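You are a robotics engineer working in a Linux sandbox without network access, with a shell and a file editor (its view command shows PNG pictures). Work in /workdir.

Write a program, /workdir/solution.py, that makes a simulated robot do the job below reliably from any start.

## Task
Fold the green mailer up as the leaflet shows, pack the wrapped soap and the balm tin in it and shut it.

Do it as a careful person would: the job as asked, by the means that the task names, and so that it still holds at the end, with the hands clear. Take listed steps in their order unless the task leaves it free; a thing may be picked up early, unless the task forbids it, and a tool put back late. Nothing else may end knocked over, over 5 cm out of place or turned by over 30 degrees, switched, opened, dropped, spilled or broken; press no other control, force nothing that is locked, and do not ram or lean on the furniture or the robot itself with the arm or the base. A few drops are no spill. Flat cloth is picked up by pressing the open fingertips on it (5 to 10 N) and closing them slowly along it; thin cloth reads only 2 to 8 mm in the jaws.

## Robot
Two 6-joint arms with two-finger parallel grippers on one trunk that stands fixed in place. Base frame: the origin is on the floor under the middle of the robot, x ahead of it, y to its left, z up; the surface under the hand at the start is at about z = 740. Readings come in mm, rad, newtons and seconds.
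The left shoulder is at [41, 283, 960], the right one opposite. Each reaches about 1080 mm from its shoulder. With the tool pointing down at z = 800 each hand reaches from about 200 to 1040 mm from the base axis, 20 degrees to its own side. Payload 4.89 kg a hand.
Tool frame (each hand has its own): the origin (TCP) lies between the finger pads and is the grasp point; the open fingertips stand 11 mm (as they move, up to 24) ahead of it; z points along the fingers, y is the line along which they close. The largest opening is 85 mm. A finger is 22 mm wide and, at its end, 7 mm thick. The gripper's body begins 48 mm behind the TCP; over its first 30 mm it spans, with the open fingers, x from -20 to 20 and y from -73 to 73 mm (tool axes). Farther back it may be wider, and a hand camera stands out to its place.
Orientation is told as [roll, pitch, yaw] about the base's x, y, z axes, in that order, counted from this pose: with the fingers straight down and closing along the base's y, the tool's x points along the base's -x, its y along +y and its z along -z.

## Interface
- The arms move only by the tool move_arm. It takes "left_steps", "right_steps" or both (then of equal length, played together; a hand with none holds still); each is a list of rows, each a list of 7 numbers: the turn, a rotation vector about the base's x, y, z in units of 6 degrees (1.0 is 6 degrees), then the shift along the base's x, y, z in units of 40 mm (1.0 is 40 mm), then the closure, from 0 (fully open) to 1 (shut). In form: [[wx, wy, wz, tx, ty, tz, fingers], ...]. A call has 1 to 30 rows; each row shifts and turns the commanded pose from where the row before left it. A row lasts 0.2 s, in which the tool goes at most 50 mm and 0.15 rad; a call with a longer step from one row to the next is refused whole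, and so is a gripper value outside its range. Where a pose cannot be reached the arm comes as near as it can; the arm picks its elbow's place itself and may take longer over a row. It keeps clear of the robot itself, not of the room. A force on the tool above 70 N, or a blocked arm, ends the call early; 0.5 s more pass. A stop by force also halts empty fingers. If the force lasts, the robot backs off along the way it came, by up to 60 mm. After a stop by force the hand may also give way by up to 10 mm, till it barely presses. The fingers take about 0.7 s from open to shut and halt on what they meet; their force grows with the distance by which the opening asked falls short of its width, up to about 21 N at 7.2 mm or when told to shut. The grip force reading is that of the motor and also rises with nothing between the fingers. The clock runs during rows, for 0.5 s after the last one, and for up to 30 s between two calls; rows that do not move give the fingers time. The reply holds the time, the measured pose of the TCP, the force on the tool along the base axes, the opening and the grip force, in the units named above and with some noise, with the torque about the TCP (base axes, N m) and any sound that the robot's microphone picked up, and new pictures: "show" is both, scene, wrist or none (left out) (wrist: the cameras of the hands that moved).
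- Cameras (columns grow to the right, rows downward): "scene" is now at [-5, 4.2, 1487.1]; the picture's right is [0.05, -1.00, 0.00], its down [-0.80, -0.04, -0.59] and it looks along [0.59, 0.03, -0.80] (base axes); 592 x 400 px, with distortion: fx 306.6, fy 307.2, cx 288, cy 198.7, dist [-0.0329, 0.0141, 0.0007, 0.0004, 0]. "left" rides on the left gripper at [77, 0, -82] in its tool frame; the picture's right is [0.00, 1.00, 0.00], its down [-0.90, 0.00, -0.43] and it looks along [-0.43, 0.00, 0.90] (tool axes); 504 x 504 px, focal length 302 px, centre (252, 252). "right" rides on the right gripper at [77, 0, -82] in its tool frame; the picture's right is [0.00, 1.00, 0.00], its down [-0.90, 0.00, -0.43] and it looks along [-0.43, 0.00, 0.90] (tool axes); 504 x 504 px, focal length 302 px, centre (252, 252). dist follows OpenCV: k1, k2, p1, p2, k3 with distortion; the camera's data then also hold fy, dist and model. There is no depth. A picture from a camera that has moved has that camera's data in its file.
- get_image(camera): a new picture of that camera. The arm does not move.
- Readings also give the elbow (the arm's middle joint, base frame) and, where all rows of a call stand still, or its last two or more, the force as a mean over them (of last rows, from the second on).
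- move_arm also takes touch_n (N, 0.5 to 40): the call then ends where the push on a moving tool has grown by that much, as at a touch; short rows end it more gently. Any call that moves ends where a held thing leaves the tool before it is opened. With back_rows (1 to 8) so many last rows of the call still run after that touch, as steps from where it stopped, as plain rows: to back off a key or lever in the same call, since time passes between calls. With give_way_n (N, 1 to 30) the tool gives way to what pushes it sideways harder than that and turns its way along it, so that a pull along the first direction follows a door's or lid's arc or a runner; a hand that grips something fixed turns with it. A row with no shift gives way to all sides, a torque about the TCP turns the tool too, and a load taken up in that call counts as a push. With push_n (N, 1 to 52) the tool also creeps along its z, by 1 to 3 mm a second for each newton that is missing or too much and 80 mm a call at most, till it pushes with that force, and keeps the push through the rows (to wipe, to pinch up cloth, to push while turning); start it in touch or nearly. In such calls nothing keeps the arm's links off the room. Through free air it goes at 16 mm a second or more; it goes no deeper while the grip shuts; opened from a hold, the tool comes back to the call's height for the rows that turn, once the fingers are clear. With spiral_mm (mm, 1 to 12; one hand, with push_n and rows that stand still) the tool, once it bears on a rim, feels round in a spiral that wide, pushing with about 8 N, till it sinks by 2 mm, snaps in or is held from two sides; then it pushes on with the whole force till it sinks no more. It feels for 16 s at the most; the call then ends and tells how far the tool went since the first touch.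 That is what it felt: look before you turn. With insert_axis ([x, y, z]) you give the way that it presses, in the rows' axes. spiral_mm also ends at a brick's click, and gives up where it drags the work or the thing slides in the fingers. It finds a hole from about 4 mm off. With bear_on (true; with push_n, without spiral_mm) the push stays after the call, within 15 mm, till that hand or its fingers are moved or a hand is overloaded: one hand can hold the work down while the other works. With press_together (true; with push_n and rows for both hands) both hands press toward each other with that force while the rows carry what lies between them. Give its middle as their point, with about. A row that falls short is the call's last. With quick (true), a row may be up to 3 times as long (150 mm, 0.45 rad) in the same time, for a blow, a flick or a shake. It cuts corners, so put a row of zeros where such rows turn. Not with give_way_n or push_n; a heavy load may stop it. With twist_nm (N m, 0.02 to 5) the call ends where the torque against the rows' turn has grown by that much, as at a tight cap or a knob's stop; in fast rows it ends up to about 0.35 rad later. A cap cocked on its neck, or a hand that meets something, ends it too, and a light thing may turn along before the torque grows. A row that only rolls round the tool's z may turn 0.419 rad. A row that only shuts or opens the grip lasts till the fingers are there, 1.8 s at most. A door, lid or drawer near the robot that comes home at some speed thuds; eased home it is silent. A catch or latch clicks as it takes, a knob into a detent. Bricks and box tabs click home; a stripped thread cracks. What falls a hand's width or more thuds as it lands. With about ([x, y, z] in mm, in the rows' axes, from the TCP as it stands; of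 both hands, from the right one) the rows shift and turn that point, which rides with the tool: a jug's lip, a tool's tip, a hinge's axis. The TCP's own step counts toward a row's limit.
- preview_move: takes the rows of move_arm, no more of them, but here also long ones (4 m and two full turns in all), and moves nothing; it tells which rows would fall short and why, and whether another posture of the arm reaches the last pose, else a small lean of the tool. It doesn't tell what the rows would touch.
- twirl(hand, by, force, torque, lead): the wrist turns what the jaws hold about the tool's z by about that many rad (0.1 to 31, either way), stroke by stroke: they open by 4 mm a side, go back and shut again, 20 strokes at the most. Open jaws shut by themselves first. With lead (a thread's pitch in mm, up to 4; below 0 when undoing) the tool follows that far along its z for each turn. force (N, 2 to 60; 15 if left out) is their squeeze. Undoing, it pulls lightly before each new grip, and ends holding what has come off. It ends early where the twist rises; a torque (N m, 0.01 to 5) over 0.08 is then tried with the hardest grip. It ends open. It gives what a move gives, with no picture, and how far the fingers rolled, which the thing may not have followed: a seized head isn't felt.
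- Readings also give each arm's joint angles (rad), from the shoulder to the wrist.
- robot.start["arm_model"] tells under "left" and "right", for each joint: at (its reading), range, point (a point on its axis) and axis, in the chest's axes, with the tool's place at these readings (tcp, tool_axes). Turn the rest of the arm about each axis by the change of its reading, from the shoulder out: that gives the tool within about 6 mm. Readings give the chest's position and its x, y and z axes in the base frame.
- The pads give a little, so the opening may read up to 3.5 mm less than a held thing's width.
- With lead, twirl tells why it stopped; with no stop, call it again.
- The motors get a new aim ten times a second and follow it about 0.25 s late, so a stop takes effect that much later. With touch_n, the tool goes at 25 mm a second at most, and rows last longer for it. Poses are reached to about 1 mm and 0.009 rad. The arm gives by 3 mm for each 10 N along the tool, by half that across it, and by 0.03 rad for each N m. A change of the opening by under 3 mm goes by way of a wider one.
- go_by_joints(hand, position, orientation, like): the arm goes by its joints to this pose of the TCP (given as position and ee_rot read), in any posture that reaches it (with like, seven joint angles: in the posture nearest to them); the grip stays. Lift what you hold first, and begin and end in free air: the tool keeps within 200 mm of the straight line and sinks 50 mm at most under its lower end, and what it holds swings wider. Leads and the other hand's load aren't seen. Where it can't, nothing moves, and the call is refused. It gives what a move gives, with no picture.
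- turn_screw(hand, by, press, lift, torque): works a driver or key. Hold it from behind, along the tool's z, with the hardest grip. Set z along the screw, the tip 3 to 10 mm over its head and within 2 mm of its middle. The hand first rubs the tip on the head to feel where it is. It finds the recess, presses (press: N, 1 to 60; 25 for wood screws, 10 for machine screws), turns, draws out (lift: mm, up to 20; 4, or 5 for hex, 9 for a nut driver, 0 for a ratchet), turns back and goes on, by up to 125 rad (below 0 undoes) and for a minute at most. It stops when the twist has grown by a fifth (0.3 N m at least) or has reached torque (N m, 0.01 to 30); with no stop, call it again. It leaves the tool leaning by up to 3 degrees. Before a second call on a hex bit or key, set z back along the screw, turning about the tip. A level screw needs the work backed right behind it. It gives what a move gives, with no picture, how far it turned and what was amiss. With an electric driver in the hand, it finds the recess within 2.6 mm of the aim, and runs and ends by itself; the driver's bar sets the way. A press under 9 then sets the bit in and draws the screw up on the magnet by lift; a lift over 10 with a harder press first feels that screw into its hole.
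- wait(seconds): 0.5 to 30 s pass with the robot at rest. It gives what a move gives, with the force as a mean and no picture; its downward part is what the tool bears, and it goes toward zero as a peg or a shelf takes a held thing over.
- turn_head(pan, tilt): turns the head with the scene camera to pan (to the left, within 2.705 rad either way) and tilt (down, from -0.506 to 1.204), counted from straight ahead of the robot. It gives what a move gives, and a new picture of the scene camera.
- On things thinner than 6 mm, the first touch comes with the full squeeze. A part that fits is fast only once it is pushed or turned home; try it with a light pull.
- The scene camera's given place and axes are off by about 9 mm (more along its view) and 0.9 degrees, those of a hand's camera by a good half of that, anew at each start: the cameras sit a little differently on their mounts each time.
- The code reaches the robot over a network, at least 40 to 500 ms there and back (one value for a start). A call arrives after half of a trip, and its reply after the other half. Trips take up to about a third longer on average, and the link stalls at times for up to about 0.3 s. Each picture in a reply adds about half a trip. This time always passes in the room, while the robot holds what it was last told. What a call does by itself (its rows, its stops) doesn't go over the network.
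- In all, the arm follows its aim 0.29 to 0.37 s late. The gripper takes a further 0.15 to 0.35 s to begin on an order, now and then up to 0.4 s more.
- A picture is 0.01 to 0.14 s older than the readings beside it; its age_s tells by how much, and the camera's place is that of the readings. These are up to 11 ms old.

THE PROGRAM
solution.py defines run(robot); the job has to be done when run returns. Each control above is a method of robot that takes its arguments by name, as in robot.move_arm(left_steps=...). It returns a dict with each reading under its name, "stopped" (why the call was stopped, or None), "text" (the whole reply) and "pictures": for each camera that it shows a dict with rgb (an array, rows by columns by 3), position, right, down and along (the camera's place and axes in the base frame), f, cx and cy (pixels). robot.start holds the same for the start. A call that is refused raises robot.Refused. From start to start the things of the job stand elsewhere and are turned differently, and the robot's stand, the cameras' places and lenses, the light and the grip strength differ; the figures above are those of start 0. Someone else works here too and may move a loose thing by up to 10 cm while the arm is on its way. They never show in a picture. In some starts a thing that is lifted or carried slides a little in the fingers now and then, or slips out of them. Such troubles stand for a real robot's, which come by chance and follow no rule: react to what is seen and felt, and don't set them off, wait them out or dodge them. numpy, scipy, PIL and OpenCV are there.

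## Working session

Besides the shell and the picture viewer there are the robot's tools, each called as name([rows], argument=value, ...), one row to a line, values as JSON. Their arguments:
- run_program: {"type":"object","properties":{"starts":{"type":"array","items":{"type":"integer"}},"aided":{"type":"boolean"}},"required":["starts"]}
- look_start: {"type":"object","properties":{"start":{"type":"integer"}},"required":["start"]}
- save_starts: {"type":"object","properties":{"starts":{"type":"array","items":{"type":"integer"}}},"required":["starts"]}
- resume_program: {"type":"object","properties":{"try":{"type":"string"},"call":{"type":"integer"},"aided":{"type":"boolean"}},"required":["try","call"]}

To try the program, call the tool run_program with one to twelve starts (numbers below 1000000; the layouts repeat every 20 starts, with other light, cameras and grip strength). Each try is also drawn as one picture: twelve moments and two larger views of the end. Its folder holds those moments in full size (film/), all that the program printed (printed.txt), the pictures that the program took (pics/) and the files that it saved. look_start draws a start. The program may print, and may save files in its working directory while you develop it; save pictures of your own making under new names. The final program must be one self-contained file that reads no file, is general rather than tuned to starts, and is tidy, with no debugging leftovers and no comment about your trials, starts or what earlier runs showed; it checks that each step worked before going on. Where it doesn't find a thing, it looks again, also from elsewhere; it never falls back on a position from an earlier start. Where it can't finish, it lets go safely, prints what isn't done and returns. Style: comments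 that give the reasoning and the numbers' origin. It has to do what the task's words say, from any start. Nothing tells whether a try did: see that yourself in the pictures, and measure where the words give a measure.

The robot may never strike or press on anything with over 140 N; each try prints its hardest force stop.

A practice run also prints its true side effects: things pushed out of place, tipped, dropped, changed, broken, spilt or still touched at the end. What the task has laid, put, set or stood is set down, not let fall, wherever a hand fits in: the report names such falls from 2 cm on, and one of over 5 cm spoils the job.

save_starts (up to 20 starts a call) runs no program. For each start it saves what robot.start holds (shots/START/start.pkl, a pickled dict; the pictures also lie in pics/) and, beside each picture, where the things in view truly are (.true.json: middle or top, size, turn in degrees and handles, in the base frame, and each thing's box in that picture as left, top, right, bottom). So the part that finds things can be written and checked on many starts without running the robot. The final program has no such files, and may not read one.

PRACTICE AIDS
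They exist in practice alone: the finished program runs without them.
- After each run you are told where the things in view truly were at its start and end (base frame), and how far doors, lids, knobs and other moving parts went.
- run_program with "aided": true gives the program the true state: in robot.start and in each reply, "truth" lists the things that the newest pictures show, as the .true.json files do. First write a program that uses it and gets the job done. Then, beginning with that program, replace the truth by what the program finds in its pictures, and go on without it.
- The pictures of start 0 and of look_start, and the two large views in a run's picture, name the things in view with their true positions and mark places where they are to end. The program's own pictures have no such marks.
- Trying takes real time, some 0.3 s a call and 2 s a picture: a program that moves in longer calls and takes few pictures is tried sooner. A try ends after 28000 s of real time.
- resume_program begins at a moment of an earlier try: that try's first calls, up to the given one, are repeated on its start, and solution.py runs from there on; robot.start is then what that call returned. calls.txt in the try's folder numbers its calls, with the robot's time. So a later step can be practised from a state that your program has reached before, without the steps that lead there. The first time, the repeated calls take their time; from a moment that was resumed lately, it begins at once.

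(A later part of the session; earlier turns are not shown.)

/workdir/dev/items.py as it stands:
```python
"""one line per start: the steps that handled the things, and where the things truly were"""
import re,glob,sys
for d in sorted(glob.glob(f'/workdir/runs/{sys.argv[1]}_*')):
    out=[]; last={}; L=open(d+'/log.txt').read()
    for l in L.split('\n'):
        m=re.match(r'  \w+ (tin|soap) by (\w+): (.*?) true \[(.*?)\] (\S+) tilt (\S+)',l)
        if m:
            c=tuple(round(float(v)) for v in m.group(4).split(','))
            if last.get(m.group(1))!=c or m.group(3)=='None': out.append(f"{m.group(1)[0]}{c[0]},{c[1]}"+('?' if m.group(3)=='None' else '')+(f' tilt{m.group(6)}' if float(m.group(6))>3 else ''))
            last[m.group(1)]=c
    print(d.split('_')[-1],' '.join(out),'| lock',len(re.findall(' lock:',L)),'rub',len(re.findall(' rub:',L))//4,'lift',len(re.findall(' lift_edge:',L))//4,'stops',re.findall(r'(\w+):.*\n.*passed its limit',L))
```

run_program(starts=[301,306,307,310,311,312,314,315,317,332], aided=true)

```text
start 301: the program ran to its end; ended at 755 s after 340 calls; force stops 0; side effects: none; picture: runs/038_start301/film.png
truly, at the start (base frame, mm): green mailer middle [446.0, -177.0, 741.0], turned 35.0 degrees; wrapped soap middle [516.0, 253.0, 750.0], turned -177.0 degrees; green mailer inside top [444.0, -174.0, 742.0], turned 35.0 degrees; balm tin middle [519.0, -487.0, 749.0], turned -77.0 degrees; green mailer right inner wall middle [602.0, -68.0, 741.0], turned to 0.0 degrees (shut 90.0, open 0.0); green mailer right back ear middle [489.0, -42.0, 741.0], turned to 0.0 degrees (shut 90.0, open 0.0); green mailer right wall top middle [575.0, -87.0, 741.0], turned to 0.0 degrees (shut 90.0, open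 0.0); green mailer right outer wall middle [547.0, -107.0, 741.0], turned to -0.0 degrees (shut 90.0, open 0.0); green mailer right lid wing middle [432.0, 28.0, 741.0], turned to 0.0 degrees (shut 90.0, open 0.0); green mailer right front ear middle [588.0, -183.0, 741.0], turned to -0.0 degrees (shut 90.0, open 0.0); green mailer front wall middle [496.0, -249.0, 741.0], turned to 0.0 degrees (shut 90.0, open 0.0); green mailer back wall middle [395.0, -105.0, 741.0], turned to -0.0 degrees (shut 90.0, open 0.0); green mailer left front ear middle [403.0, -313.0, 741.0], turned to -0.0 degrees (shut 90.0, open 0.0); green mailer lid middle [346.0, -34.0, 741.0], turned to -0.0 degrees (shut 90.0, open 0.0); green mailer tuck flap middle [298.0, 35.0, 741.0], turned to 0.0 degrees (shut 90.0, open 0.0); green mailer left outer wall middle [345.0, -248.0, 741.0], turned to -0.0 degrees (shut 90.0, open 0.0)
truly, at the end (base frame, mm): green mailer middle [522.0, -167.0, 741.0], turned -90.0 degrees; wrapped soap middle [522.0, -147.0, 752.0], turned -179.0 degrees; green mailer inside top [526.0, -167.0, 742.0], turned -90.0 degrees; balm tin middle [548.0, -211.0, 751.0], turned -72.0 degrees; green mailer right wall top middle [522.0, -256.0, 805.0], turned to 87.1 degrees (shut 90.0, open 0.0); green mailer right lid wing middle [524.0, -247.0, 780.0], turned to 95.6 degrees (shut 90.0, open 0.0); green mailer right outer wall middle [522.0, -258.0, 773.0], turned to 89.6 degrees (shut 90.0, open 0.0); green mailer right inner wall middle [522.0, -253.0, 774.0], turned to 92.3 degrees (shut 90.0, open 0.0); green mailer right front ear middle [488.0, -256.0, 774.0], turned to 89.5 degrees (shut 90.0, open 0.0); green mailer lid middle [524.0, -167.0, 804.0],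 turned to 92.2 degrees (shut 90.0, open 0.0); leaflet middle [839.0, 250.0, 873.0], turned -85.0 degrees; green mailer back wall middle [578.0, -167.0, 773.0], turned to 88.5 degrees (shut 90.0, open 0.0); green mailer tuck flap middle [468.0, -168.0, 775.0], turned to 86.9 degrees (shut 90.0, open 0.0); green mailer front wall middle [462.0, -168.0, 772.0], turned to 84.2 degrees (shut 90.0, open 0.0); green mailer left wall top middle [521.0, -78.0, 805.0], turned to 88.8 degrees (shut 90.0, open 0.0); green mailer left lid wing middle [523.0, -88.0, 781.0], turned to 98.3 degrees (shut 90.0, open 0.0)
truly, parts that move: green mailer right inner wall turns from 90 (shut) to 0 (open) degrees: 0 at the start, 0 to 128.3 on the way, 92.3 at the end; green mailer right back ear turns from 90 (shut) to 0 (open) degrees: 0 at the start, -42 to 162.2 on the way, 89.5 at the end; green mailer right wall top turns from 90 (shut) to 0 (open) degrees: 0 at the start, -0.1 to 89.9 on the way, 87.1 at the end; green mailer right outer wall turns from 90 (shut) to 0 (open) degrees: -0 at the start, -0.1 to 90.4 on the way, 89.6 at the end; green mailer right lid wing turns from 90 (shut) to 0 (open) degrees: 0 at the start, 0 to 167.3 on the way, 95.6 at the end; green mailer right front ear turns from 90 (shut) to 0 (open) degrees: -0 at the start, -28.3 to 166.4 on the way, 89.5 at the end; green mailer front wall turns from 90 (shut) to 0 (open) degrees: 0 at the start, 0 to 153.7 on the way, 84.2 at the end; green mailer back wall turns from 90 (shut) to 0 (open) degrees: -0 at the start, -0.1 to 157.2 on the way, 88.5 at the end
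The mailer is folded, packed and shut.

start 306: the program ran to its end; ended at 451 s after 220 calls; force stops 1, the hardest at 73 N; side effects: none; picture: runs/038_start306/film.png
truly, at the start (base frame, mm): green mailer middle [522.0, -26.0, 741.0], turned -82.0 degrees; wrapped soap middle [431.0, 237.0, 750.0], turned -143.0 degrees; green mailer inside top [526.0, -25.0, 742.0], turned -82.0 degrees; balm tin middle [432.0, -360.0, 749.0], turned -89.0 degrees; leaflet middle [794.0, 360.0, 873.0], turned -108.0 degrees; green mailer left lid wing middle [681.0, 104.0, 741.0], turned to 0.0 degrees (shut 90.0, open 0.0); green mailer left back ear middle [591.0, 98.0, 741.0], turned to 0.0 degrees (shut 90.0, open 0.0); green mailer right inner wall middle [548.0, -215.0, 741.0], turned to 0.0 degrees (shut 90.0, open 0.0); green mailer left inner wall middle [495.0, 163.0, 741.0], turned to 0.0 degrees (shut 90.0, open 0.0); green mailer left wall top middle [500.0, 130.0, 741.0], turned to 0.0 degrees (shut 90.0, open 0.0); green mailer left outer wall middle [504.0, 96.0, 741.0], turned to -0.0 degrees (shut 90.0, open 0.0); green mailer right wall top middle [544.0, -182.0, 741.0], turned to 0.0 degrees (shut 90.0, open 0.0); green mailer lid middle [695.0, -2.0, 741.0], turned to -0.0 degrees (shut 90.0, open 0.0); green mailer tuck flap middle [778.0, 10.0, 741.0], turned to -0.0 degrees (shut 90.0, open 0.0); green mailer back wall middle [609.0, -14.0, 741.0], turned to -0.0 degrees (shut 90.0, open 0.0); green mailer right outer wall middle [539.0, -148.0, 741.0], turned to -0.0 degrees (shut 90.0, open 0.0)
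truly, at the end (base frame, mm): green mailer middle [530.0, -120.0, 741.0], turned -88.0 degrees; wrapped soap middle [451.0, 268.0, 750.0], turned 180.0 degrees; green mailer inside top [534.0, -119.0, 742.0], turned -88.0 degrees; balm tin middle [452.0, -524.0, 749.0], turned -90.0 degrees; green mailer right lid wing middle [598.0, -223.0, 861.0], turned to 0.1 degrees (shut 90.0, open 0.0); green mailer tuck flap middle [577.0, -118.0, 936.0], turned to 45.1 degrees (shut 90.0, open 0.0); green mailer right wall top middle [534.0, -208.0, 805.0], turned to 86.0 degrees (shut 90.0, open 0.0); leaflet middle [794.0, 360.0, 873.0], turned -108.0 degrees; green mailer right outer wall middle [534.0, -211.0, 773.0], turned to 89.5 degrees (shut 90.0, open 0.0); green mailer right back ear middle [567.0, -207.0, 773.0], turned to 89.5 degrees (shut 90.0, open 0.0); green mailer right inner wall middle [534.0, -205.0, 774.0], turned to 93.3 degrees (shut 90.0, open 0.0); green mailer right front ear middle [500.0, -210.0, 774.0], turned to 89.5 degrees (shut 90.0, open 0.0); green mailer lid middle [594.0, -117.0, 860.0], turned to 0.8 degrees (shut 90.0, open 0.0); green mailer left lid wing middle [589.0, -11.0, 861.0], turned to 0.1 degrees (shut 90.0, open 0.0); green mailer left wall top middle [525.0, 13.0, 793.0], turned to 6.7 degrees (shut 90.0, open 0.0); green mailer left inner wall middle [526.0, -8.0, 818.0], turned to 75.7 degrees (shut 90.0, open 0.0)
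truly, parts that move: green mailer left lid wing turns from 90 (shut) to 0 (open) degrees: 0 at the start, 0 to 0.2 on the way, 0.1 at the end; green mailer left back ear turns from 90 (shut) to 0 (open) degrees: 0 at the start, -34.2 to 160.2 on the way, 89.5 at the end; green mailer right inner wall turns from 90 (shut) to 0 (open) degrees: 0 at the start, 0 to 128.1 on the way, 93.3 at the end; green mailer left inner wall turns from 90 (shut) to 0 (open) degrees: 0 at the start, -0.1 to 137 on the way, 75.7 at the end; green mailer left wall top turns from 90 (shut) to 0 (open) degrees: 0 at the start, -0.1 to 19.9 on the way, 6.7 at the end; green mailer left outer wall turns from 90 (shut) to 0 (open) degrees: -0 at the start, -1.5 to 92.1 on the way, 51.2 at the end; green mailer right wall top turns from 90 (shut) to 0 (open) degrees: 0 at the start, 0 to 87.5 on the way, 86 at the end; green mailer lid turns from 90 (shut) to 0 (open) degrees: -0 at the start, -0 to 5.5 on the way, 0.8 at the end
Stopped, as a move was cut short: stopped in row 4 (left hand): the force on the tool passed its limit at 73 N (the readings are from after the stop); the commanded pose is now the measured one.  Not done: fold and lock the side walls, pack the tin and the soap, fold the wings, shut the lid.

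start 307: the program ran to its end; ended at 703 s after 328 calls; force stops 0; side effects: none; picture: runs/038_start307/film.png
truly, at the start (base frame, mm): green mailer middle [653.0, 157.0, 741.0], turned -131.0 degrees; wrapped soap middle [598.0, 389.0, 750.0], turned 39.0 degrees; green mailer inside top [656.0, 155.0, 742.0], turned -131.0 degrees; balm tin middle [569.0, -237.0, 749.0], turned -54.0 degrees; green mailer right lid wing middle [717.0, -38.0, 741.0], turned to 0.0 degrees (shut 90.0, open 0.0); green mailer right back ear middle [645.0, 15.0, 741.0], turned to 0.0 degrees (shut 90.0, open 0.0); green mailer left front ear middle [661.0, 299.0, 741.0], turned to -0.0 degrees (shut 90.0, open 0.0); green mailer front wall middle [587.0, 214.0, 741.0], turned to 0.0 degrees (shut 90.0, open 0.0); green mailer right inner wall middle [529.0, 12.0, 741.0], turned to 0.0 degrees (shut 90.0, open 0.0); green mailer right wall top middle [551.0, 38.0, 741.0], turned to 0.0 degrees (shut 90.0, open 0.0); green mailer right outer wall middle [573.0, 64.0, 741.0], turned to -0.0 degrees (shut 90.0, open 0.0); green mailer lid middle [786.0, 43.0, 741.0], turned to -0.0 degrees (shut 90.0, open 0.0); green mailer left outer wall middle [733.0, 251.0, 741.0], turned to -0.0 degrees (shut 90.0, open 0.0); green mailer back wall middle [720.0, 100.0, 741.0], turned to -0.0 degrees (shut 90.0, open 0.0); green mailer left wall top middle [755.0, 277.0, 741.0], turned to 0.0 degrees (shut 90.0, open 0.0); green mailer right front ear middle [514.0, 127.0, 741.0], turned to -0.0 degrees (shut 90.0, open 0.0)
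truly, at the end (base frame, mm): green mailer middle [523.0, -131.0, 741.0], turned -84.0 degrees; wrapped soap middle [523.0, -113.0, 752.0], turned 5.0 degrees; green mailer inside top [527.0, -130.0, 742.0], turned -84.0 degrees; balm tin middle [553.0, -173.0, 751.0], turned -50.0 degrees; green mailer right wall top middle [532.0, -219.0, 805.0], turned to 89.4 degrees (shut 90.0, open 0.0); green mailer right outer wall middle [532.0, -221.0, 773.0], turned to 89.6 degrees (shut 90.0, open 0.0); green mailer right lid wing middle [534.0, -210.0, 780.0], turned to 97.3 degrees (shut 90.0, open 0.0); green mailer right inner wall middle [532.0, -216.0, 774.0], turned to 89.9 degrees (shut 90.0, open 0.0); green mailer right back ear middle [564.0, -216.0, 772.0], turned to 89.5 degrees (shut 90.0, open 0.0); green mailer right front ear middle [498.0, -222.0, 774.0], turned to 89.5 degrees (shut 90.0, open 0.0); green mailer lid middle [527.0, -130.0, 804.0], turned to 93.8 degrees (shut 90.0, open 0.0); green mailer back wall middle [580.0, -125.0, 773.0], turned to 87.5 degrees (shut 90.0, open 0.0); green mailer tuck flap middle [471.0, -136.0, 774.0], turned to 85.3 degrees (shut 90.0, open 0.0); green mailer front wall middle [464.0, -137.0, 772.0], turned to 84.4 degrees (shut 90.0, open 0.0); green mailer left wall top middle [515.0, -42.0, 805.0], turned to 90.3 degrees (shut 90.0, open 0.0)
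truly, parts that move: green mailer right lid wing turns from 90 (shut) to 0 (open) degrees: 0 at the start, 0 to 170.8 on the way, 97.3 at the end; green mailer right back ear turns from 90 (shut) to 0 (open) degrees: 0 at the start, -39.1 to 162.2 on the way, 89.5 at the end; green mailer left front ear turns from 90 (shut) to 0 (open) degrees: -0 at the start, -30.9 to 165.3 on the way, 89.5 at the end; green mailer front wall turns from 90 (shut) to 0 (open) degrees: 0 at the start, 0 to 154.5 on the way, 84.4 at the end; green mailer right inner wall turns from 90 (shut) to 0 (open) degrees: 0 at the start, 0 to 128.6 on the way, 89.9 at the end; green mailer right wall top turns from 90 (shut) to 0 (open) degrees: 0 at the start, 0 to 91.5 on the way, 89.4 at the end; green mailer right outer wall turns from 90 (shut) to 0 (open) degrees: -0 at the start, -0.1 to 90.4 on the way, 89.6 at the end; green mailer lid turns from 90 (shut) to 0 (open) degrees: -0 at the start, -7.7 to 93.8 on the way, 93.8 at the end
The mailer is folded, packed and shut.

start 310: the program ran to its end; ended at 659 s after 324 calls; force stops 0; side effects: none; picture: runs/038_start310/film.png
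truly, at the start (base frame, mm): green mailer middle [473.0, -90.0, 741.0], turned -75.0 degrees; wrapped soap middle [512.0, 346.0, 750.0], turned 94.0 degrees; green mailer inside top [477.0, -89.0, 742.0], turned -75.0 degrees; balm tin middle [527.0, -399.0, 749.0], turned -146.0 degrees; green mailer left back ear middle [527.0, 42.0, 741.0], turned to 0.0 degrees (shut 90.0, open 0.0); green mailer left lid wing middle [615.0, 59.0, 741.0], turned to 0.0 degrees (shut 90.0, open 0.0); green mailer left inner wall middle [423.0, 94.0, 741.0], turned to 0.0 degrees (shut 90.0, open 0.0); green mailer left wall top middle [432.0, 61.0, 741.0], turned to 0.0 degrees (shut 90.0, open 0.0); green mailer left outer wall middle [441.0, 28.0, 741.0], turned to -0.0 degrees (shut 90.0, open 0.0); green mailer right inner wall middle [523.0, -275.0, 741.0], turned to 0.0 degrees (shut 90.0, open 0.0); green mailer right wall top middle [514.0, -242.0, 741.0], turned to 0.0 degrees (shut 90.0, open 0.0); green mailer back wall middle [558.0, -67.0, 741.0], turned to -0.0 degrees (shut 90.0, open 0.0); green mailer lid middle [642.0, -44.0, 741.0], turned to -0.0 degrees (shut 90.0, open 0.0); green mailer right outer wall middle [505.0, -209.0, 741.0], turned to -0.0 degrees (shut 90.0, open 0.0); green mailer right front ear middle [419.0, -222.0, 741.0], turned to -0.0 degrees (shut 90.0, open 0.0); green mailer left front ear middle [360.0, -4.0, 741.0], turned to -0.0 degrees (shut 90.0, open 0.0)
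truly, at the end (base frame, mm): green mailer middle [521.0, -129.0, 741.0], turned -89.0 degrees; wrapped soap middle [522.0, -109.0, 752.0], turned 180.0 degrees; green mailer inside top [525.0, -129.0, 742.0], turned -89.0 degrees; balm tin middle [546.0, -174.0, 751.0], turned -145.0 degrees; green mailer right wall top middle [522.0, -218.0, 805.0], turned to 87.4 degrees (shut 90.0, open 0.0); leaflet middle [805.0, 392.0, 873.0], turned -92.0 degrees; green mailer right outer wall middle [522.0, -220.0, 773.0], turned to 89.6 degrees (shut 90.0, open 0.0); green mailer right back ear middle [554.0, -217.0, 772.0], turned to 89.5 degrees (shut 90.0, open 0.0); green mailer right lid wing middle [525.0, -209.0, 780.0], turned to 96.5 degrees (shut 90.0, open 0.0); green mailer right inner wall middle [522.0, -215.0, 774.0], turned to 91.9 degrees (shut 90.0, open 0.0); green mailer right front ear middle [488.0, -218.0, 774.0], turned to 89.5 degrees (shut 90.0, open 0.0); green mailer lid middle [525.0, -129.0, 804.0], turned to 93.8 degrees (shut 90.0, open 0.0); green mailer back wall middle [578.0, -128.0, 773.0], turned to 87.5 degrees (shut 90.0, open 0.0); green mailer tuck flap middle [468.0, -129.0, 774.0], turned to 85.3 degrees (shut 90.0, open 0.0); green mailer front wall middle [462.0, -129.0, 772.0], turned to 84.4 degrees (shut 90.0, open 0.0); green mailer left wall top middle [520.0, -40.0, 805.0], turned to 90.7 degrees (shut 90.0, open 0.0)
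truly, parts that move: green mailer left back ear turns from 90 (shut) to 0 (open) degrees: 0 at the start, -41.6 to 160.9 on the way, 90 at the end; green mailer left lid wing turns from 90 (shut) to 0 (open) degrees: 0 at the start, 0 to 172 on the way, 98.1 at the end; green mailer left inner wall turns from 90 (shut) to 0 (open) degrees: 0 at the start, 0 to 128.7 on the way, 88.7 at the end; green mailer left wall top turns from 90 (shut) to 0 (open) degrees: 0 at the start, 0 to 93 on the way, 90.7 at the end; green mailer left outer wall turns from 90 (shut) to 0 (open) degrees: -0 at the start, -0.9 to 90.5 on the way, 89.6 at the end; green mailer right inner wall turns from 90 (shut) to 0 (open) degrees: 0 at the start, -0.1 to 129.9 on the way, 91.9 at the end; green mailer right wall top turns from 90 (shut) to 0 (open) degrees: 0 at the start, 0 to 90.3 on the way, 87.4 at the end; green mailer back wall turns from 90 (shut) to 0 (open) degrees: -0 at the start, -0 to 157.2 on the way, 87.5 at the end
The mailer is folded, packed and shut.

start 311: the program ran to its end; ended at 636 s after 328 calls; force stops 1, the hardest at 70 N; side effects: none; picture: runs/038_start311/film.png
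truly, at the start (base frame, mm): green mailer middle [556.0, -95.0, 741.0], turned -80.0 degrees; wrapped soap middle [473.0, 327.0, 750.0], turned 80.0 degrees; green mailer inside top [560.0, -94.0, 742.0], turned -80.0 degrees; balm tin middle [388.0, -345.0, 749.0], turned 124.0 degrees; leaflet middle [810.0, 332.0, 873.0], turned -105.0 degrees; green mailer right front ear middle [490.0, -221.0, 741.0], turned to -0.0 degrees (shut 90.0, open 0.0); green mailer right wall top middle [582.0, -250.0, 741.0], turned to 0.0 degrees (shut 90.0, open 0.0); green mailer right outer wall middle [576.0, -216.0, 741.0], turned to -0.0 degrees (shut 90.0, open 0.0); green mailer right inner wall middle [588.0, -283.0, 741.0], turned to 0.0 degrees (shut 90.0, open 0.0); green mailer front wall middle [469.0, -110.0, 741.0], turned to 0.0 degrees (shut 90.0, open 0.0); green mailer right back ear middle [660.0, -192.0, 741.0], turned to 0.0 degrees (shut 90.0, open 0.0); green mailer left inner wall middle [524.0, 93.0, 741.0], turned to 0.0 degrees (shut 90.0, open 0.0); green mailer left back ear middle [622.0, 31.0, 741.0], turned to 0.0 degrees (shut 90.0, open 0.0); green mailer left lid wing middle [711.0, 40.0, 741.0], turned to 0.0 degrees (shut 90.0, open 0.0); green mailer left wall top middle [529.0, 60.0, 741.0], turned to 0.0 degrees (shut 90.0, open 0.0); green mailer left outer wall middle [535.0, 26.0, 741.0], turned to -0.0 degrees (shut 90.0, open 0.0)
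truly, at the end (base frame, mm): green mailer middle [534.0, -126.0, 741.0], turned -91.0 degrees; wrapped soap middle [537.0, -106.0, 752.0], turned 179.0 degrees; green mailer inside top [538.0, -126.0, 742.0], turned -91.0 degrees; balm tin middle [557.0, -171.0, 751.0], turned 123.0 degrees; green mailer right wall top middle [533.0, -215.0, 805.0], turned to 86.4 degrees (shut 90.0, open 0.0); leaflet middle [810.0, 332.0, 873.0], turned -105.0 degrees; green mailer right outer wall middle [533.0, -217.0, 773.0], turned to 89.6 degrees (shut 90.0, open 0.0); green mailer right lid wing middle [537.0, -206.0, 780.0], turned to 95.2 degrees (shut 90.0, open 0.0); green mailer right back ear middle [566.0, -215.0, 773.0], turned to 89.5 degrees (shut 90.0, open 0.0); green mailer right inner wall middle [533.0, -212.0, 774.0], turned to 92.9 degrees (shut 90.0, open 0.0); green mailer right front ear middle [499.0, -214.0, 774.0], turned to 89.5 degrees (shut 90.0, open 0.0); green mailer lid middle [539.0, -126.0, 804.0], turned to 93.6 degrees (shut 90.0, open 0.0); green mailer back wall middle [592.0, -127.0, 773.0], turned to 86.9 degrees (shut 90.0, open 0.0); green mailer tuck flap middle [482.0, -125.0, 775.0], turned to 85.3 degrees (shut 90.0, open 0.0); green mailer front wall middle [475.0, -125.0, 772.0], turned to 84.2 degrees (shut 90.0, open 0.0); green mailer left wall top middle [535.0, -37.0, 805.0], turned to 89.6 degrees (shut 90.0, open 0.0)
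truly, parts that move: green mailer right front ear turns from 90 (shut) to 0 (open) degrees: -0 at the start, -33.2 to 166.3 on the way, 89.5 at the end; green mailer right wall top turns from 90 (shut) to 0 (open) degrees: 0 at the start, -0.1 to 88.9 on the way, 86.4 at the end; green mailer right outer wall turns from 90 (shut) to 0 (open) degrees: -0 at the start, -0.1 to 90.4 on the way, 89.6 at the end; green mailer right inner wall turns from 90 (shut) to 0 (open) degrees: 0 at the start, 0 to 128.3 on the way, 92.9 at the end; green mailer front wall turns from 90 (shut) to 0 (open) degrees: 0 at the start, 0 to 155.3 on the way, 84.2 at the end; green mailer right back ear turns from 90 (shut) to 0 (open) degrees: 0 at the start, -39.2 to 160.3 on the way, 89.5 at the end; green mailer left inner wall turns from 90 (shut) to 0 (open) degrees: 0 at the start, 0 to 129 on the way, 89.7 at the end; green mailer left back ear turns from 90 (shut) to 0 (open) degrees: 0 at the start, -39.2 to 161.3 on the way, 90 at the end
The mailer is folded, packed and shut.

start 312: the program ran to its end; ended at 661 s after 325 calls; force stops 0; side effects: none; picture: runs/038_start312/film.png
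truly, at the start (base frame, mm): green mailer middle [688.0, 77.0, 741.0], turned -105.0 degrees; wrapped soap middle [688.0, 414.0, 750.0], turned 155.0 degrees; green mailer inside top [692.0, 76.0, 742.0], turned -105.0 degrees; balm tin middle [762.0, -152.0, 749.0], turned -16.0 degrees; green mailer right inner wall middle [639.0, -107.0, 741.0], turned to 0.0 degrees (shut 90.0, open 0.0); green mailer right wall top middle [648.0, -75.0, 741.0], turned to 0.0 degrees (shut 90.0, open 0.0); green mailer right front ear middle [576.0, -10.0, 741.0], turned to -0.0 degrees (shut 90.0, open 0.0); green mailer right outer wall middle [657.0, -41.0, 741.0], turned to -0.0 degrees (shut 90.0, open 0.0); green mailer right back ear middle [743.0, -54.0, 741.0], turned to 0.0 degrees (shut 90.0, open 0.0); green mailer front wall middle [604.0, 100.0, 741.0], turned to 0.0 degrees (shut 90.0, open 0.0); green mailer left inner wall middle [738.0, 262.0, 741.0], turned to 0.0 degrees (shut 90.0, open 0.0); green mailer left wall top middle [729.0, 229.0, 741.0], turned to 0.0 degrees (shut 90.0, open 0.0); green mailer left front ear middle [634.0, 209.0, 741.0], turned to -0.0 degrees (shut 90.0, open 0.0); green mailer left outer wall middle [720.0, 196.0, 741.0], turned to -0.0 degrees (shut 90.0, open 0.0); green mailer back wall middle [774.0, 54.0, 741.0], turned to -0.0 degrees (shut 90.0, open 0.0); green mailer right lid wing middle [831.0, -71.0, 741.0], turned to 0.0 degrees (shut 90.0, open 0.0)
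truly, at the end (base frame, mm): green mailer middle [615.0, -125.0, 741.0], turned -87.0 degrees; wrapped soap middle [614.0, -107.0, 752.0], turned -177.0 degrees; balm tin middle [640.0, -168.0, 751.0], turned -13.0 degrees; green mailer right wall top middle [620.0, -214.0, 805.0], turned to 89.9 degrees (shut 90.0, open 0.0); green mailer right front ear middle [586.0, -215.0, 774.0], turned to 89.5 degrees (shut 90.0, open 0.0); green mailer right outer wall middle [620.0, -216.0, 773.0], turned to 89.5 degrees (shut 90.0, open 0.0); green mailer right lid wing middle [623.0, -204.0, 781.0], turned to 97.7 degrees (shut 90.0, open 0.0); green mailer right inner wall middle [620.0, -211.0, 774.0], turned to 89.4 degrees (shut 90.0, open 0.0); green mailer right back ear middle [653.0, -212.0, 773.0], turned to 89.5 degrees (shut 90.0, open 0.0); green mailer lid middle [620.0, -125.0, 805.0], turned to 93.7 degrees (shut 90.0, open 0.0); green mailer tuck flap middle [563.0, -128.0, 775.0], turned to 85.2 degrees (shut 90.0, open 0.0); green mailer front wall middle [556.0, -128.0, 773.0], turned to 84.6 degrees (shut 90.0, open 0.0); green mailer back wall middle [673.0, -122.0, 773.0], turned to 86.7 degrees (shut 90.0, open 0.0); green mailer left wall top middle [610.0, -36.0, 805.0], turned to 91.9 degrees (shut 90.0, open 0.0)
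truly, parts that move: green mailer right inner wall turns from 90 (shut) to 0 (open) degrees: 0 at the start, 0 to 128.5 on the way, 89.4 at the end; green mailer right wall top turns from 90 (shut) to 0 (open) degrees: 0 at the start, -0.1 to 92.6 on the way, 89.9 at the end; green mailer right front ear turns from 90 (shut) to 0 (open) degrees: -0 at the start, -28.8 to 163.1 on the way, 89.5 at the end; green mailer right outer wall turns from 90 (shut) to 0 (open) degrees: -0 at the start, -0.1 to 90.5 on the way, 89.5 at the end; green mailer right back ear turns from 90 (shut) to 0 (open) degrees: 0 at the start, -37.2 to 160.4 on the way, 89.5 at the end; green mailer front wall turns from 90 (shut) to 0 (open) degrees: 0 at the start, 0 to 153.9 on the way, 84.6 at the end; green mailer left inner wall turns from 90 (shut) to 0 (open) degrees: 0 at the start, -0.1 to 139.7 on the way, 87.4 at the end; green mailer left wall top turns from 90 (shut) to 0 (open) degrees: 0 at the start, 0 to 94.3 on the way, 91.9 at the end
The mailer is folded, packed and shut.

start 314: the program ran to its end; ended at 755 s after 369 calls; force stops 0; side effects: none; picture: runs/038_start314/film.png
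truly, at the start (base frame, mm): green mailer middle [584.0, -52.0, 741.0], turned 23.0 degrees; wrapped soap middle [499.0, 351.0, 750.0], turned 61.0 degrees; green mailer inside top [583.0, -48.0, 742.0], turned 23.0 degrees; balm tin middle [753.0, -228.0, 749.0], turned -87.0 degrees; leaflet middle [859.0, 355.0, 873.0], turned -75.0 degrees; green mailer right lid wing middle [615.0, 151.0, 741.0], turned to 0.0 degrees (shut 90.0, open 0.0); green mailer right back ear middle [656.0, 71.0, 741.0], turned to 0.0 degrees (shut 90.0, open 0.0); green mailer front wall middle [618.0, -133.0, 741.0], turned to 0.0 degrees (shut 90.0, open 0.0); green mailer left front ear middle [513.0, -175.0, 741.0], turned to -0.0 degrees (shut 90.0, open 0.0); green mailer right inner wall middle [761.0, 22.0, 741.0], turned to 0.0 degrees (shut 90.0, open 0.0); green mailer lid middle [517.0, 109.0, 741.0], turned to -0.0 degrees (shut 90.0, open 0.0); green mailer tuck flap middle [485.0, 187.0, 741.0], turned to -0.0 degrees (shut 90.0, open 0.0); green mailer right wall top middle [730.0, 9.0, 741.0], turned to 0.0 degrees (shut 90.0, open 0.0); green mailer right outer wall middle [698.0, -5.0, 741.0], turned to -0.0 degrees (shut 90.0, open 0.0); green mailer back wall middle [551.0, 29.0, 741.0], turned to -0.0 degrees (shut 90.0, open 0.0); green mailer right front ear middle [722.0, -88.0, 741.0], turned to -0.0 degrees (shut 90.0, open 0.0)
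truly, at the end (base frame, mm): green mailer middle [533.0, -137.0, 741.0], turned -86.0 degrees; wrapped soap middle [535.0, -117.0, 752.0], turned -176.0 degrees; balm tin middle [563.0, -182.0, 751.0], turned -73.0 degrees; green mailer right wall top middle [539.0, -226.0, 805.0], turned to 85.5 degrees (shut 90.0, open 0.0); green mailer right outer wall middle [540.0, -228.0, 773.0], turned to 89.6 degrees (shut 90.0, open 0.0); green mailer right lid wing middle [542.0, -216.0, 780.0], turned to 96.9 degrees (shut 90.0, open 0.0); green mailer right inner wall middle [539.0, -223.0, 774.0], turned to 93.9 degrees (shut 90.0, open 0.0); green mailer right back ear middle [572.0, -223.0, 772.0], turned to 89.5 degrees (shut 90.0, open 0.0); green mailer right front ear middle [505.0, -228.0, 774.0], turned to 89.5 degrees (shut 90.0, open 0.0); leaflet middle [859.0, 355.0, 873.0], turned -75.0 degrees; green mailer lid middle [536.0, -137.0, 804.0], turned to 93.1 degrees (shut 90.0, open 0.0); green mailer tuck flap middle [480.0, -141.0, 775.0], turned to 85.9 degrees (shut 90.0, open 0.0); green mailer back wall middle [590.0, -133.0, 773.0], turned to 87.6 degrees (shut 90.0, open 0.0); green mailer front wall middle [474.0, -142.0, 772.0], turned to 84.6 degrees (shut 90.0, open 0.0); green mailer left wall top middle [526.0, -49.0, 805.0], turned to 92.1 degrees (shut 90.0, open 0.0)
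truly, parts that move: green mailer right lid wing turns from 90 (shut) to 0 (open) degrees: 0 at the start, 0 to 170.4 on the way, 96.9 at the end; green mailer right back ear turns from 90 (shut) to 0 (open) degrees: 0 at the start, -39.3 to 160.3 on the way, 89.5 at the end; green mailer front wall turns from 90 (shut) to 0 (open) degrees: 0 at the start, 0 to 153.9 on the way, 84.6 at the end; green mailer left front ear turns from 90 (shut) to 0 (open) degrees: -0 at the start, -28.7 to 163.7 on the way, 89.5 at the end; green mailer right inner wall turns from 90 (shut) to 0 (open) degrees: 0 at the start, -0.1 to 128.4 on the way, 93.9 at the end; green mailer lid turns from 90 (shut) to 0 (open) degrees: -0 at the start, -7.9 to 93.2 on the way, 93.1 at the end; green mailer tuck flap turns from 90 (shut) to 0 (open) degrees: -0 at the start, -0 to 106.4 on the way, 85.9 at the end; green mailer right wall top turns from 90 (shut) to 0 (open) degrees: 0 at the start, -0.1 to 88.7 on the way, 85.5 at the end
The mailer is folded, packed and shut.

start 315: the program ran to its end; ended at 683 s after 331 calls; force stops 0; side effects: none; picture: runs/038_start315/film.png
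truly, at the start (base frame, mm): green mailer middle [572.0, 152.0, 741.0], turned 171.0 degrees; wrapped soap middle [540.0, 345.0, 750.0], turned 174.0 degrees; green mailer inside top [571.0, 148.0, 742.0], turned 171.0 degrees; balm tin middle [516.0, -283.0, 749.0], turned 145.0 degrees; green mailer tuck flap middle [531.0, -104.0, 741.0], turned to -0.0 degrees (shut 90.0, open 0.0); green mailer lid middle [544.0, -21.0, 741.0], turned to -0.0 degrees (shut 90.0, open 0.0); leaflet middle [883.0, 413.0, 873.0], turned -93.0 degrees; green mailer left lid wing middle [649.0, -39.0, 741.0], turned to 0.0 degrees (shut 90.0, open 0.0); green mailer front wall middle [586.0, 238.0, 741.0], turned to 0.0 degrees (shut 90.0, open 0.0); green mailer right lid wing middle [439.0, -5.0, 741.0], turned to 0.0 degrees (shut 90.0, open 0.0); green mailer left front ear middle [697.0, 219.0, 741.0], turned to -0.0 degrees (shut 90.0, open 0.0); green mailer back wall middle [558.0, 65.0, 741.0], turned to -0.0 degrees (shut 90.0, open 0.0); green mailer right front ear middle [474.0, 255.0, 741.0], turned to -0.0 degrees (shut 90.0, open 0.0); green mailer left back ear middle [670.0, 48.0, 741.0], turned to 0.0 degrees (shut 90.0, open 0.0); green mailer right back ear middle [446.0, 84.0, 741.0], turned to 0.0 degrees (shut 90.0, open 0.0); green mailer left outer wall middle [693.0, 132.0, 741.0], turned to -0.0 degrees (shut 90.0, open 0.0)
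truly, at the end (base frame, mm): green mailer middle [524.0, -135.0, 741.0], turned -89.0 degrees; wrapped soap middle [525.0, -116.0, 752.0], turned -179.0 degrees; balm tin middle [550.0, -179.0, 751.0], turned 146.0 degrees; green mailer right wall top middle [526.0, -224.0, 805.0], turned to 84.8 degrees (shut 90.0, open 0.0); green mailer right outer wall middle [526.0, -226.0, 773.0], turned to 89.6 degrees (shut 90.0, open 0.0); green mailer right back ear middle [559.0, -223.0, 773.0], turned to 89.5 degrees (shut 90.0, open 0.0); green mailer right lid wing middle [530.0, -214.0, 781.0], turned to 98.1 degrees (shut 90.0, open 0.0); green mailer right inner wall middle [526.0, -221.0, 774.0], turned to 94.5 degrees (shut 90.0, open 0.0); green mailer right front ear middle [492.0, -224.0, 774.0], turned to 89.5 degrees (shut 90.0, open 0.0); green mailer lid middle [529.0, -135.0, 805.0], turned to 93.5 degrees (shut 90.0, open 0.0); leaflet middle [883.0, 413.0, 873.0], turned -93.0 degrees; green mailer back wall middle [582.0, -134.0, 773.0], turned to 86.5 degrees (shut 90.0, open 0.0); green mailer tuck flap middle [472.0, -136.0, 776.0], turned to 85.3 degrees (shut 90.0, open 0.0); green mailer front wall middle [466.0, -136.0, 773.0], turned to 84.7 degrees (shut 90.0, open 0.0); green mailer left wall top middle [523.0, -46.0, 805.0], turned to 91.8 degrees (shut 90.0, open 0.0)
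truly, parts that move: green mailer tuck flap turns from 90 (shut) to 0 (open) degrees: -0 at the start, -0 to 104.9 on the way, 85.3 at the end; green mailer lid turns from 90 (shut) to 0 (open) degrees: -0 at the start, -6.4 to 93.5 on the way, 93.5 at the end; green mailer left lid wing turns from 90 (shut) to 0 (open) degrees: 0 at the start, 0 to 172 on the way, 96.8 at the end; green mailer front wall turns from 90 (shut) to 0 (open) degrees: 0 at the start, 0 to 153.6 on the way, 84.7 at the end; green mailer right lid wing turns from 90 (shut) to 0 (open) degrees: 0 at the start, 0 to 172 on the way, 98.1 at the end; green mailer left front ear turns from 90 (shut) to 0 (open) degrees: -0 at the start, -28.2 to 164.9 on the way, 89.5 at the end; green mailer back wall turns from 90 (shut) to 0 (open) degrees: -0 at the start, -0.1 to 156.6 on the way, 86.5 at the end; green mailer right front ear turns from 90 (shut) to 0 (open) degrees: -0 at the start, -28.2 to 163.6 on the way, 89.5 at the end
The mailer is folded, packed and shut.

start 317: the program ran to its end; ended at 681 s after 329 calls; force stops 0; side effects: none; picture: runs/038_start317/film.png
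truly, at the start (base frame, mm): green mailer middle [533.0, 85.0, 741.0], turned -104.0 degrees; wrapped soap middle [609.0, 376.0, 750.0], turned 128.0 degrees; green mailer inside top [537.0, 84.0, 742.0], turned -104.0 degrees; balm tin middle [676.0, -230.0, 749.0], turned 102.0 degrees; green mailer right inner wall middle [487.0, -101.0, 741.0], turned to 0.0 degrees (shut 90.0, open 0.0); green mailer right back ear middle [589.0, -46.0, 741.0], turned to 0.0 degrees (shut 90.0, open 0.0); green mailer right lid wing middle [678.0, -62.0, 741.0], turned to 0.0 degrees (shut 90.0, open 0.0); green mailer right wall top middle [495.0, -68.0, 741.0], turned to 0.0 degrees (shut 90.0, open 0.0); green mailer right outer wall middle [503.0, -35.0, 741.0], turned to -0.0 degrees (shut 90.0, open 0.0); green mailer left inner wall middle [580.0, 270.0, 741.0], turned to 0.0 degrees (shut 90.0, open 0.0); green mailer left wall top middle [572.0, 237.0, 741.0], turned to 0.0 degrees (shut 90.0, open 0.0); green mailer left outer wall middle [564.0, 204.0, 741.0], turned to -0.0 degrees (shut 90.0, open 0.0); green mailer lid middle [703.0, 42.0, 741.0], turned to -0.0 degrees (shut 90.0, open 0.0); green mailer back wall middle [619.0, 63.0, 741.0], turned to -0.0 degrees (shut 90.0, open 0.0); green mailer right front ear middle [422.0, -4.0, 741.0], turned to -0.0 degrees (shut 90.0, open 0.0); green mailer left front ear middle [477.0, 216.0, 741.0], turned to -0.0 degrees (shut 90.0, open 0.0)
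truly, at the end (base frame, mm): green mailer middle [537.0, -124.0, 741.0], turned -86.0 degrees; wrapped soap middle [538.0, -104.0, 752.0], turned -176.0 degrees; green mailer inside top [541.0, -124.0, 742.0], turned -86.0 degrees; balm tin middle [568.0, -169.0, 751.0], turned 112.0 degrees; green mailer right wall top middle [544.0, -213.0, 805.0], turned to 85.3 degrees (shut 90.0, open 0.0); green mailer right outer wall middle [544.0, -215.0, 773.0], turned to 89.5 degrees (shut 90.0, open 0.0); green mailer right lid wing middle [549.0, -204.0, 781.0], turned to 95.3 degrees (shut 90.0, open 0.0); green mailer right front ear middle [510.0, -216.0, 774.0], turned to 89.5 degrees (shut 90.0, open 0.0); green mailer right inner wall middle [544.0, -210.0, 774.0], turned to 94.0 degrees (shut 90.0, open 0.0); green mailer right back ear middle [578.0, -210.0, 773.0], turned to 89.5 degrees (shut 90.0, open 0.0); green mailer lid middle [543.0, -124.0, 805.0], turned to 94.6 degrees (shut 90.0, open 0.0); green mailer tuck flap middle [486.0, -129.0, 775.0], turned to 84.1 degrees (shut 90.0, open 0.0); green mailer front wall middle [478.0, -129.0, 772.0], turned to 84.1 degrees (shut 90.0, open 0.0); green mailer back wall middle [596.0, -120.0, 773.0], turned to 85.6 degrees (shut 90.0, open 0.0); green mailer left wall top middle [530.0, -36.0, 805.0], turned to 89.4 degrees (shut 90.0, open 0.0); leaflet middle [919.0, 448.0, 873.0], turned -87.0 degrees
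truly, parts that move: green mailer right inner wall turns from 90 (shut) to 0 (open) degrees: 0 at the start, 0 to 127.5 on the way, 94 at the end; green mailer right back ear turns from 90 (shut) to 0 (open) degrees: 0 at the start, -34.2 to 161.7 on the way, 89.5 at the end; green mailer right lid wing turns from 90 (shut) to 0 (open) degrees: 0 at the start, 0 to 170.2 on the way, 95.3 at the end; green mailer right wall top turns from 90 (shut) to 0 (open) degrees: 0 at the start, -0.1 to 87.8 on the way, 85.3 at the end; green mailer right outer wall turns from 90 (shut) to 0 (open) degrees: -0 at the start, -0 to 90.4 on the way, 89.5 at the end; green mailer left inner wall turns from 90 (shut) to 0 (open) degrees: 0 at the start, 0 to 127.3 on the way, 90 at the end; green mailer left wall top turns from 90 (shut) to 0 (open) degrees: 0 at the start, 0 to 90.8 on the way, 89.4 at the end; green mailer left outer wall turns from 90 (shut) to 0 (open) degrees: -0 at the start, -0.3 to 90.4 on the way, 89.5 at the end
The mailer is folded, packed and shut.

start 332: the program ran to its end; ended at 788 s after 327 calls; force stops 0; side effects: none; picture: runs/038_start332/film.png
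truly, at the start (base frame, mm): green mailer middle [688.0, 77.0, 741.0], turned -105.0 degrees; wrapped soap middle [688.0, 414.0, 750.0], turned 155.0 degrees; green mailer inside top [692.0, 76.0, 742.0], turned -105.0 degrees; balm tin middle [762.0, -152.0, 749.0], turned -16.0 degrees; green mailer right inner wall middle [639.0, -107.0, 741.0], turned to 0.0 degrees (shut 90.0, open 0.0); green mailer right wall top middle [648.0, -75.0, 741.0], turned to 0.0 degrees (shut 90.0, open 0.0); green mailer right outer wall middle [657.0, -41.0, 741.0], turned to -0.0 degrees (shut 90.0, open 0.0); green mailer right back ear middle [743.0, -54.0, 741.0], turned to 0.0 degrees (shut 90.0, open 0.0); green mailer right front ear middle [576.0, -10.0, 741.0], turned to -0.0 degrees (shut 90.0, open 0.0); green mailer right lid wing middle [831.0, -71.0, 741.0], turned to 0.0 degrees (shut 90.0, open 0.0); green mailer back wall middle [774.0, 54.0, 741.0], turned to -0.0 degrees (shut 90.0, open 0.0); green mailer front wall middle [604.0, 100.0, 741.0], turned to 0.0 degrees (shut 90.0, open 0.0); green mailer lid middle [857.0, 32.0, 741.0], turned to -0.0 degrees (shut 90.0, open 0.0); green mailer left inner wall middle [738.0, 262.0, 741.0], turned to 0.0 degrees (shut 90.0, open 0.0); green mailer left front ear middle [634.0, 209.0, 741.0], turned to -0.0 degrees (shut 90.0, open 0.0); green mailer left wall top middle [729.0, 229.0, 741.0], turned to 0.0 degrees (shut 90.0, open 0.0)
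truly, at the end (base frame, mm): green mailer middle [615.0, -126.0, 741.0], turned -84.0 degrees; wrapped soap middle [617.0, -104.0, 752.0], turned -173.0 degrees; balm tin middle [645.0, -167.0, 751.0], turned -6.0 degrees; green mailer right wall top middle [624.0, -214.0, 805.0], turned to 88.8 degrees (shut 90.0, open 0.0); green mailer right front ear middle [590.0, -217.0, 774.0], turned to 89.5 degrees (shut 90.0, open 0.0); green mailer right outer wall middle [625.0, -216.0, 773.0], turned to 89.5 degrees (shut 90.0, open 0.0); green mailer right lid wing middle [627.0, -204.0, 781.0], turned to 98.2 degrees (shut 90.0, open 0.0); green mailer right inner wall middle [624.0, -211.0, 774.0], turned to 90.5 degrees (shut 90.0, open 0.0); green mailer right back ear middle [657.0, -210.0, 773.0], turned to 89.5 degrees (shut 90.0, open 0.0); green mailer lid middle [620.0, -125.0, 805.0], turned to 93.1 degrees (shut 90.0, open 0.0); green mailer tuck flap middle [563.0, -131.0, 776.0], turned to 85.7 degrees (shut 90.0, open 0.0); green mailer front wall middle [556.0, -132.0, 772.0], turned to 84.4 degrees (shut 90.0, open 0.0); green mailer back wall middle [673.0, -120.0, 773.0], turned to 86.9 degrees (shut 90.0, open 0.0); green mailer left wall top middle [606.0, -37.0, 805.0], turned to 90.3 degrees (shut 90.0, open 0.0)
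truly, parts that move: green mailer right inner wall turns from 90 (shut) to 0 (open) degrees: 0 at the start, 0 to 128.2 on the way, 90.5 at the end; green mailer right wall top turns from 90 (shut) to 0 (open) degrees: 0 at the start, 0 to 91.7 on the way, 88.8 at the end; green mailer right outer wall turns from 90 (shut) to 0 (open) degrees: -0 at the start, -0.1 to 90.5 on the way, 89.5 at the end; green mailer right back ear turns from 90 (shut) to 0 (open) degrees: 0 at the start, -40.8 to 164.1 on the way, 89.5 at the end; green mailer right front ear turns from 90 (shut) to 0 (open) degrees: -0 at the start, -26.8 to 162.6 on the way, 89.5 at the end; green mailer right lid wing turns from 90 (shut) to 0 (open) degrees: 0 at the start, 0 to 171.2 on the way, 98.2 at the end; green mailer back wall turns from 90 (shut) to 0 (open) degrees: -0 at the start, -0 to 156.9 on the way, 86.9 at the end; green mailer front wall turns from 90 (shut) to 0 (open) degrees: 0 at the start, 0 to 152.6 on the way, 84.4 at the end
The mailer is folded, packed and shut.
```

```bash
cd /workdir; python3 dev/items.py 038; for d in runs/038_*; do echo -n "${d#*start}: "; grep -E "crease_back|hold_floor| press:" $d/log.txt | sed -n '7,$p' | sed -E 's/^#[0-9]+ t[0-9]+ [a-z_]+://; s/ [lr]be=[-0-9]+//g; s/box\[[^]]*\]//; s/f\[[-0-9]+,[-0-9]+,([-0-9]+)\]/\1/g' | tr '\n' '|' | tr -d ' '; echo; done
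```

```text
start301 t519,-487 s516,253 t522,-564 t545,-187 t548,-212 s524,-148 | lock 9 rub 6 lift 4 stops []
start306 t432,-360 s431,237 t452,-524 s451,268 | lock 6 rub 4 lift 4 stops ['lock', 'short']
start307 t569,-237 s598,389 t718,-407 t642,-355 t548,-150 t553,-175 s524,-114 | lock 9 rub 3 lift 4 stops []
start310 t527,-399 s512,346 t524,-524 t544,-148 t547,-175 s543,431? s522,-110 | lock 9 rub 2 lift 4 stops []
start311 t388,-345 s473,327 t454,-523 t553,-144 t556,-171 s536,-106 | lock 9 rub 3 lift 5 stops ['lift_edge']
start312 t762,-152 s688,414 t796,-387 t636,-146 t639,-169 s613,-108 | lock 9 rub 4 lift 4 stops []
start314 t753,-228 s499,351 t761,-389 t818,-414 t555,-156 t561,-182 s495,255? s495,255? s533,-116 | lock 7 rub 6 lift 4 stops []
start315 t516,-283 s540,345 t599,-312 t512,-523 t549,-153 t551,-179 s526,-116 | lock 7 rub 4 lift 4 stops []
start317 t676,-230 s609,376 t717,-387 t560,-140 t566,-168 s536,-103 | lock 13 rub 4 lift 4 stops []
start332 t762,-152 s688,414 t793,-388 t640,-141 t643,-167 s616,-104 | lock 10 rub 4 lift 4 stops []
301: L24|L23B=135T=46|L22R15B=157|L24B=90|L23|L22|L21R27F=82||L0|L21|R3|L14R8|
306: L28|L28R1B=133T=45|L28R13B=155|L28B=87|L28|L28|L27R22F=85|||L22|
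307: L26|L27R2B=133T=47|L26R14B=156|L26B=89|L25|L25|L25R28F=83|||L21|R4|L15R5|
310: L26|L27B=135T=46|L26R15B=157|L27B=89|L26|L25|L25R27F=83|||L23|R13|L13R6|
311: L27|L27R2B=135T=46|L27R15B=156|L28B=88|L28|L27|L26R28F=81|||L24|R7|L18R13|
312: L25|L25B=134T=46|L24R13B=156|L24B=88|L23|L22|L22R24F=83|||L18|R14|L13R14|
314: L24|L26B=136T=45|L24R14B=156|L25B=89|L24|L25|L23R30F=81|||L20|R7|L19R6|
315: L22|L23B=134T=46|L22R14B=157|L22B=88|L21|L21|L20R26F=83|||L17|R12|L15R5|
317: L25|L25B=133T=45|L24R13B=155|L25B=87|L24|L23|L23R22|||L25|R9|L19R11|
332: L23|L24B=136T=44|L23R15B=157|L24B=90|L24|L22|L22R26F=84|||L20|R8|L13R12|
```

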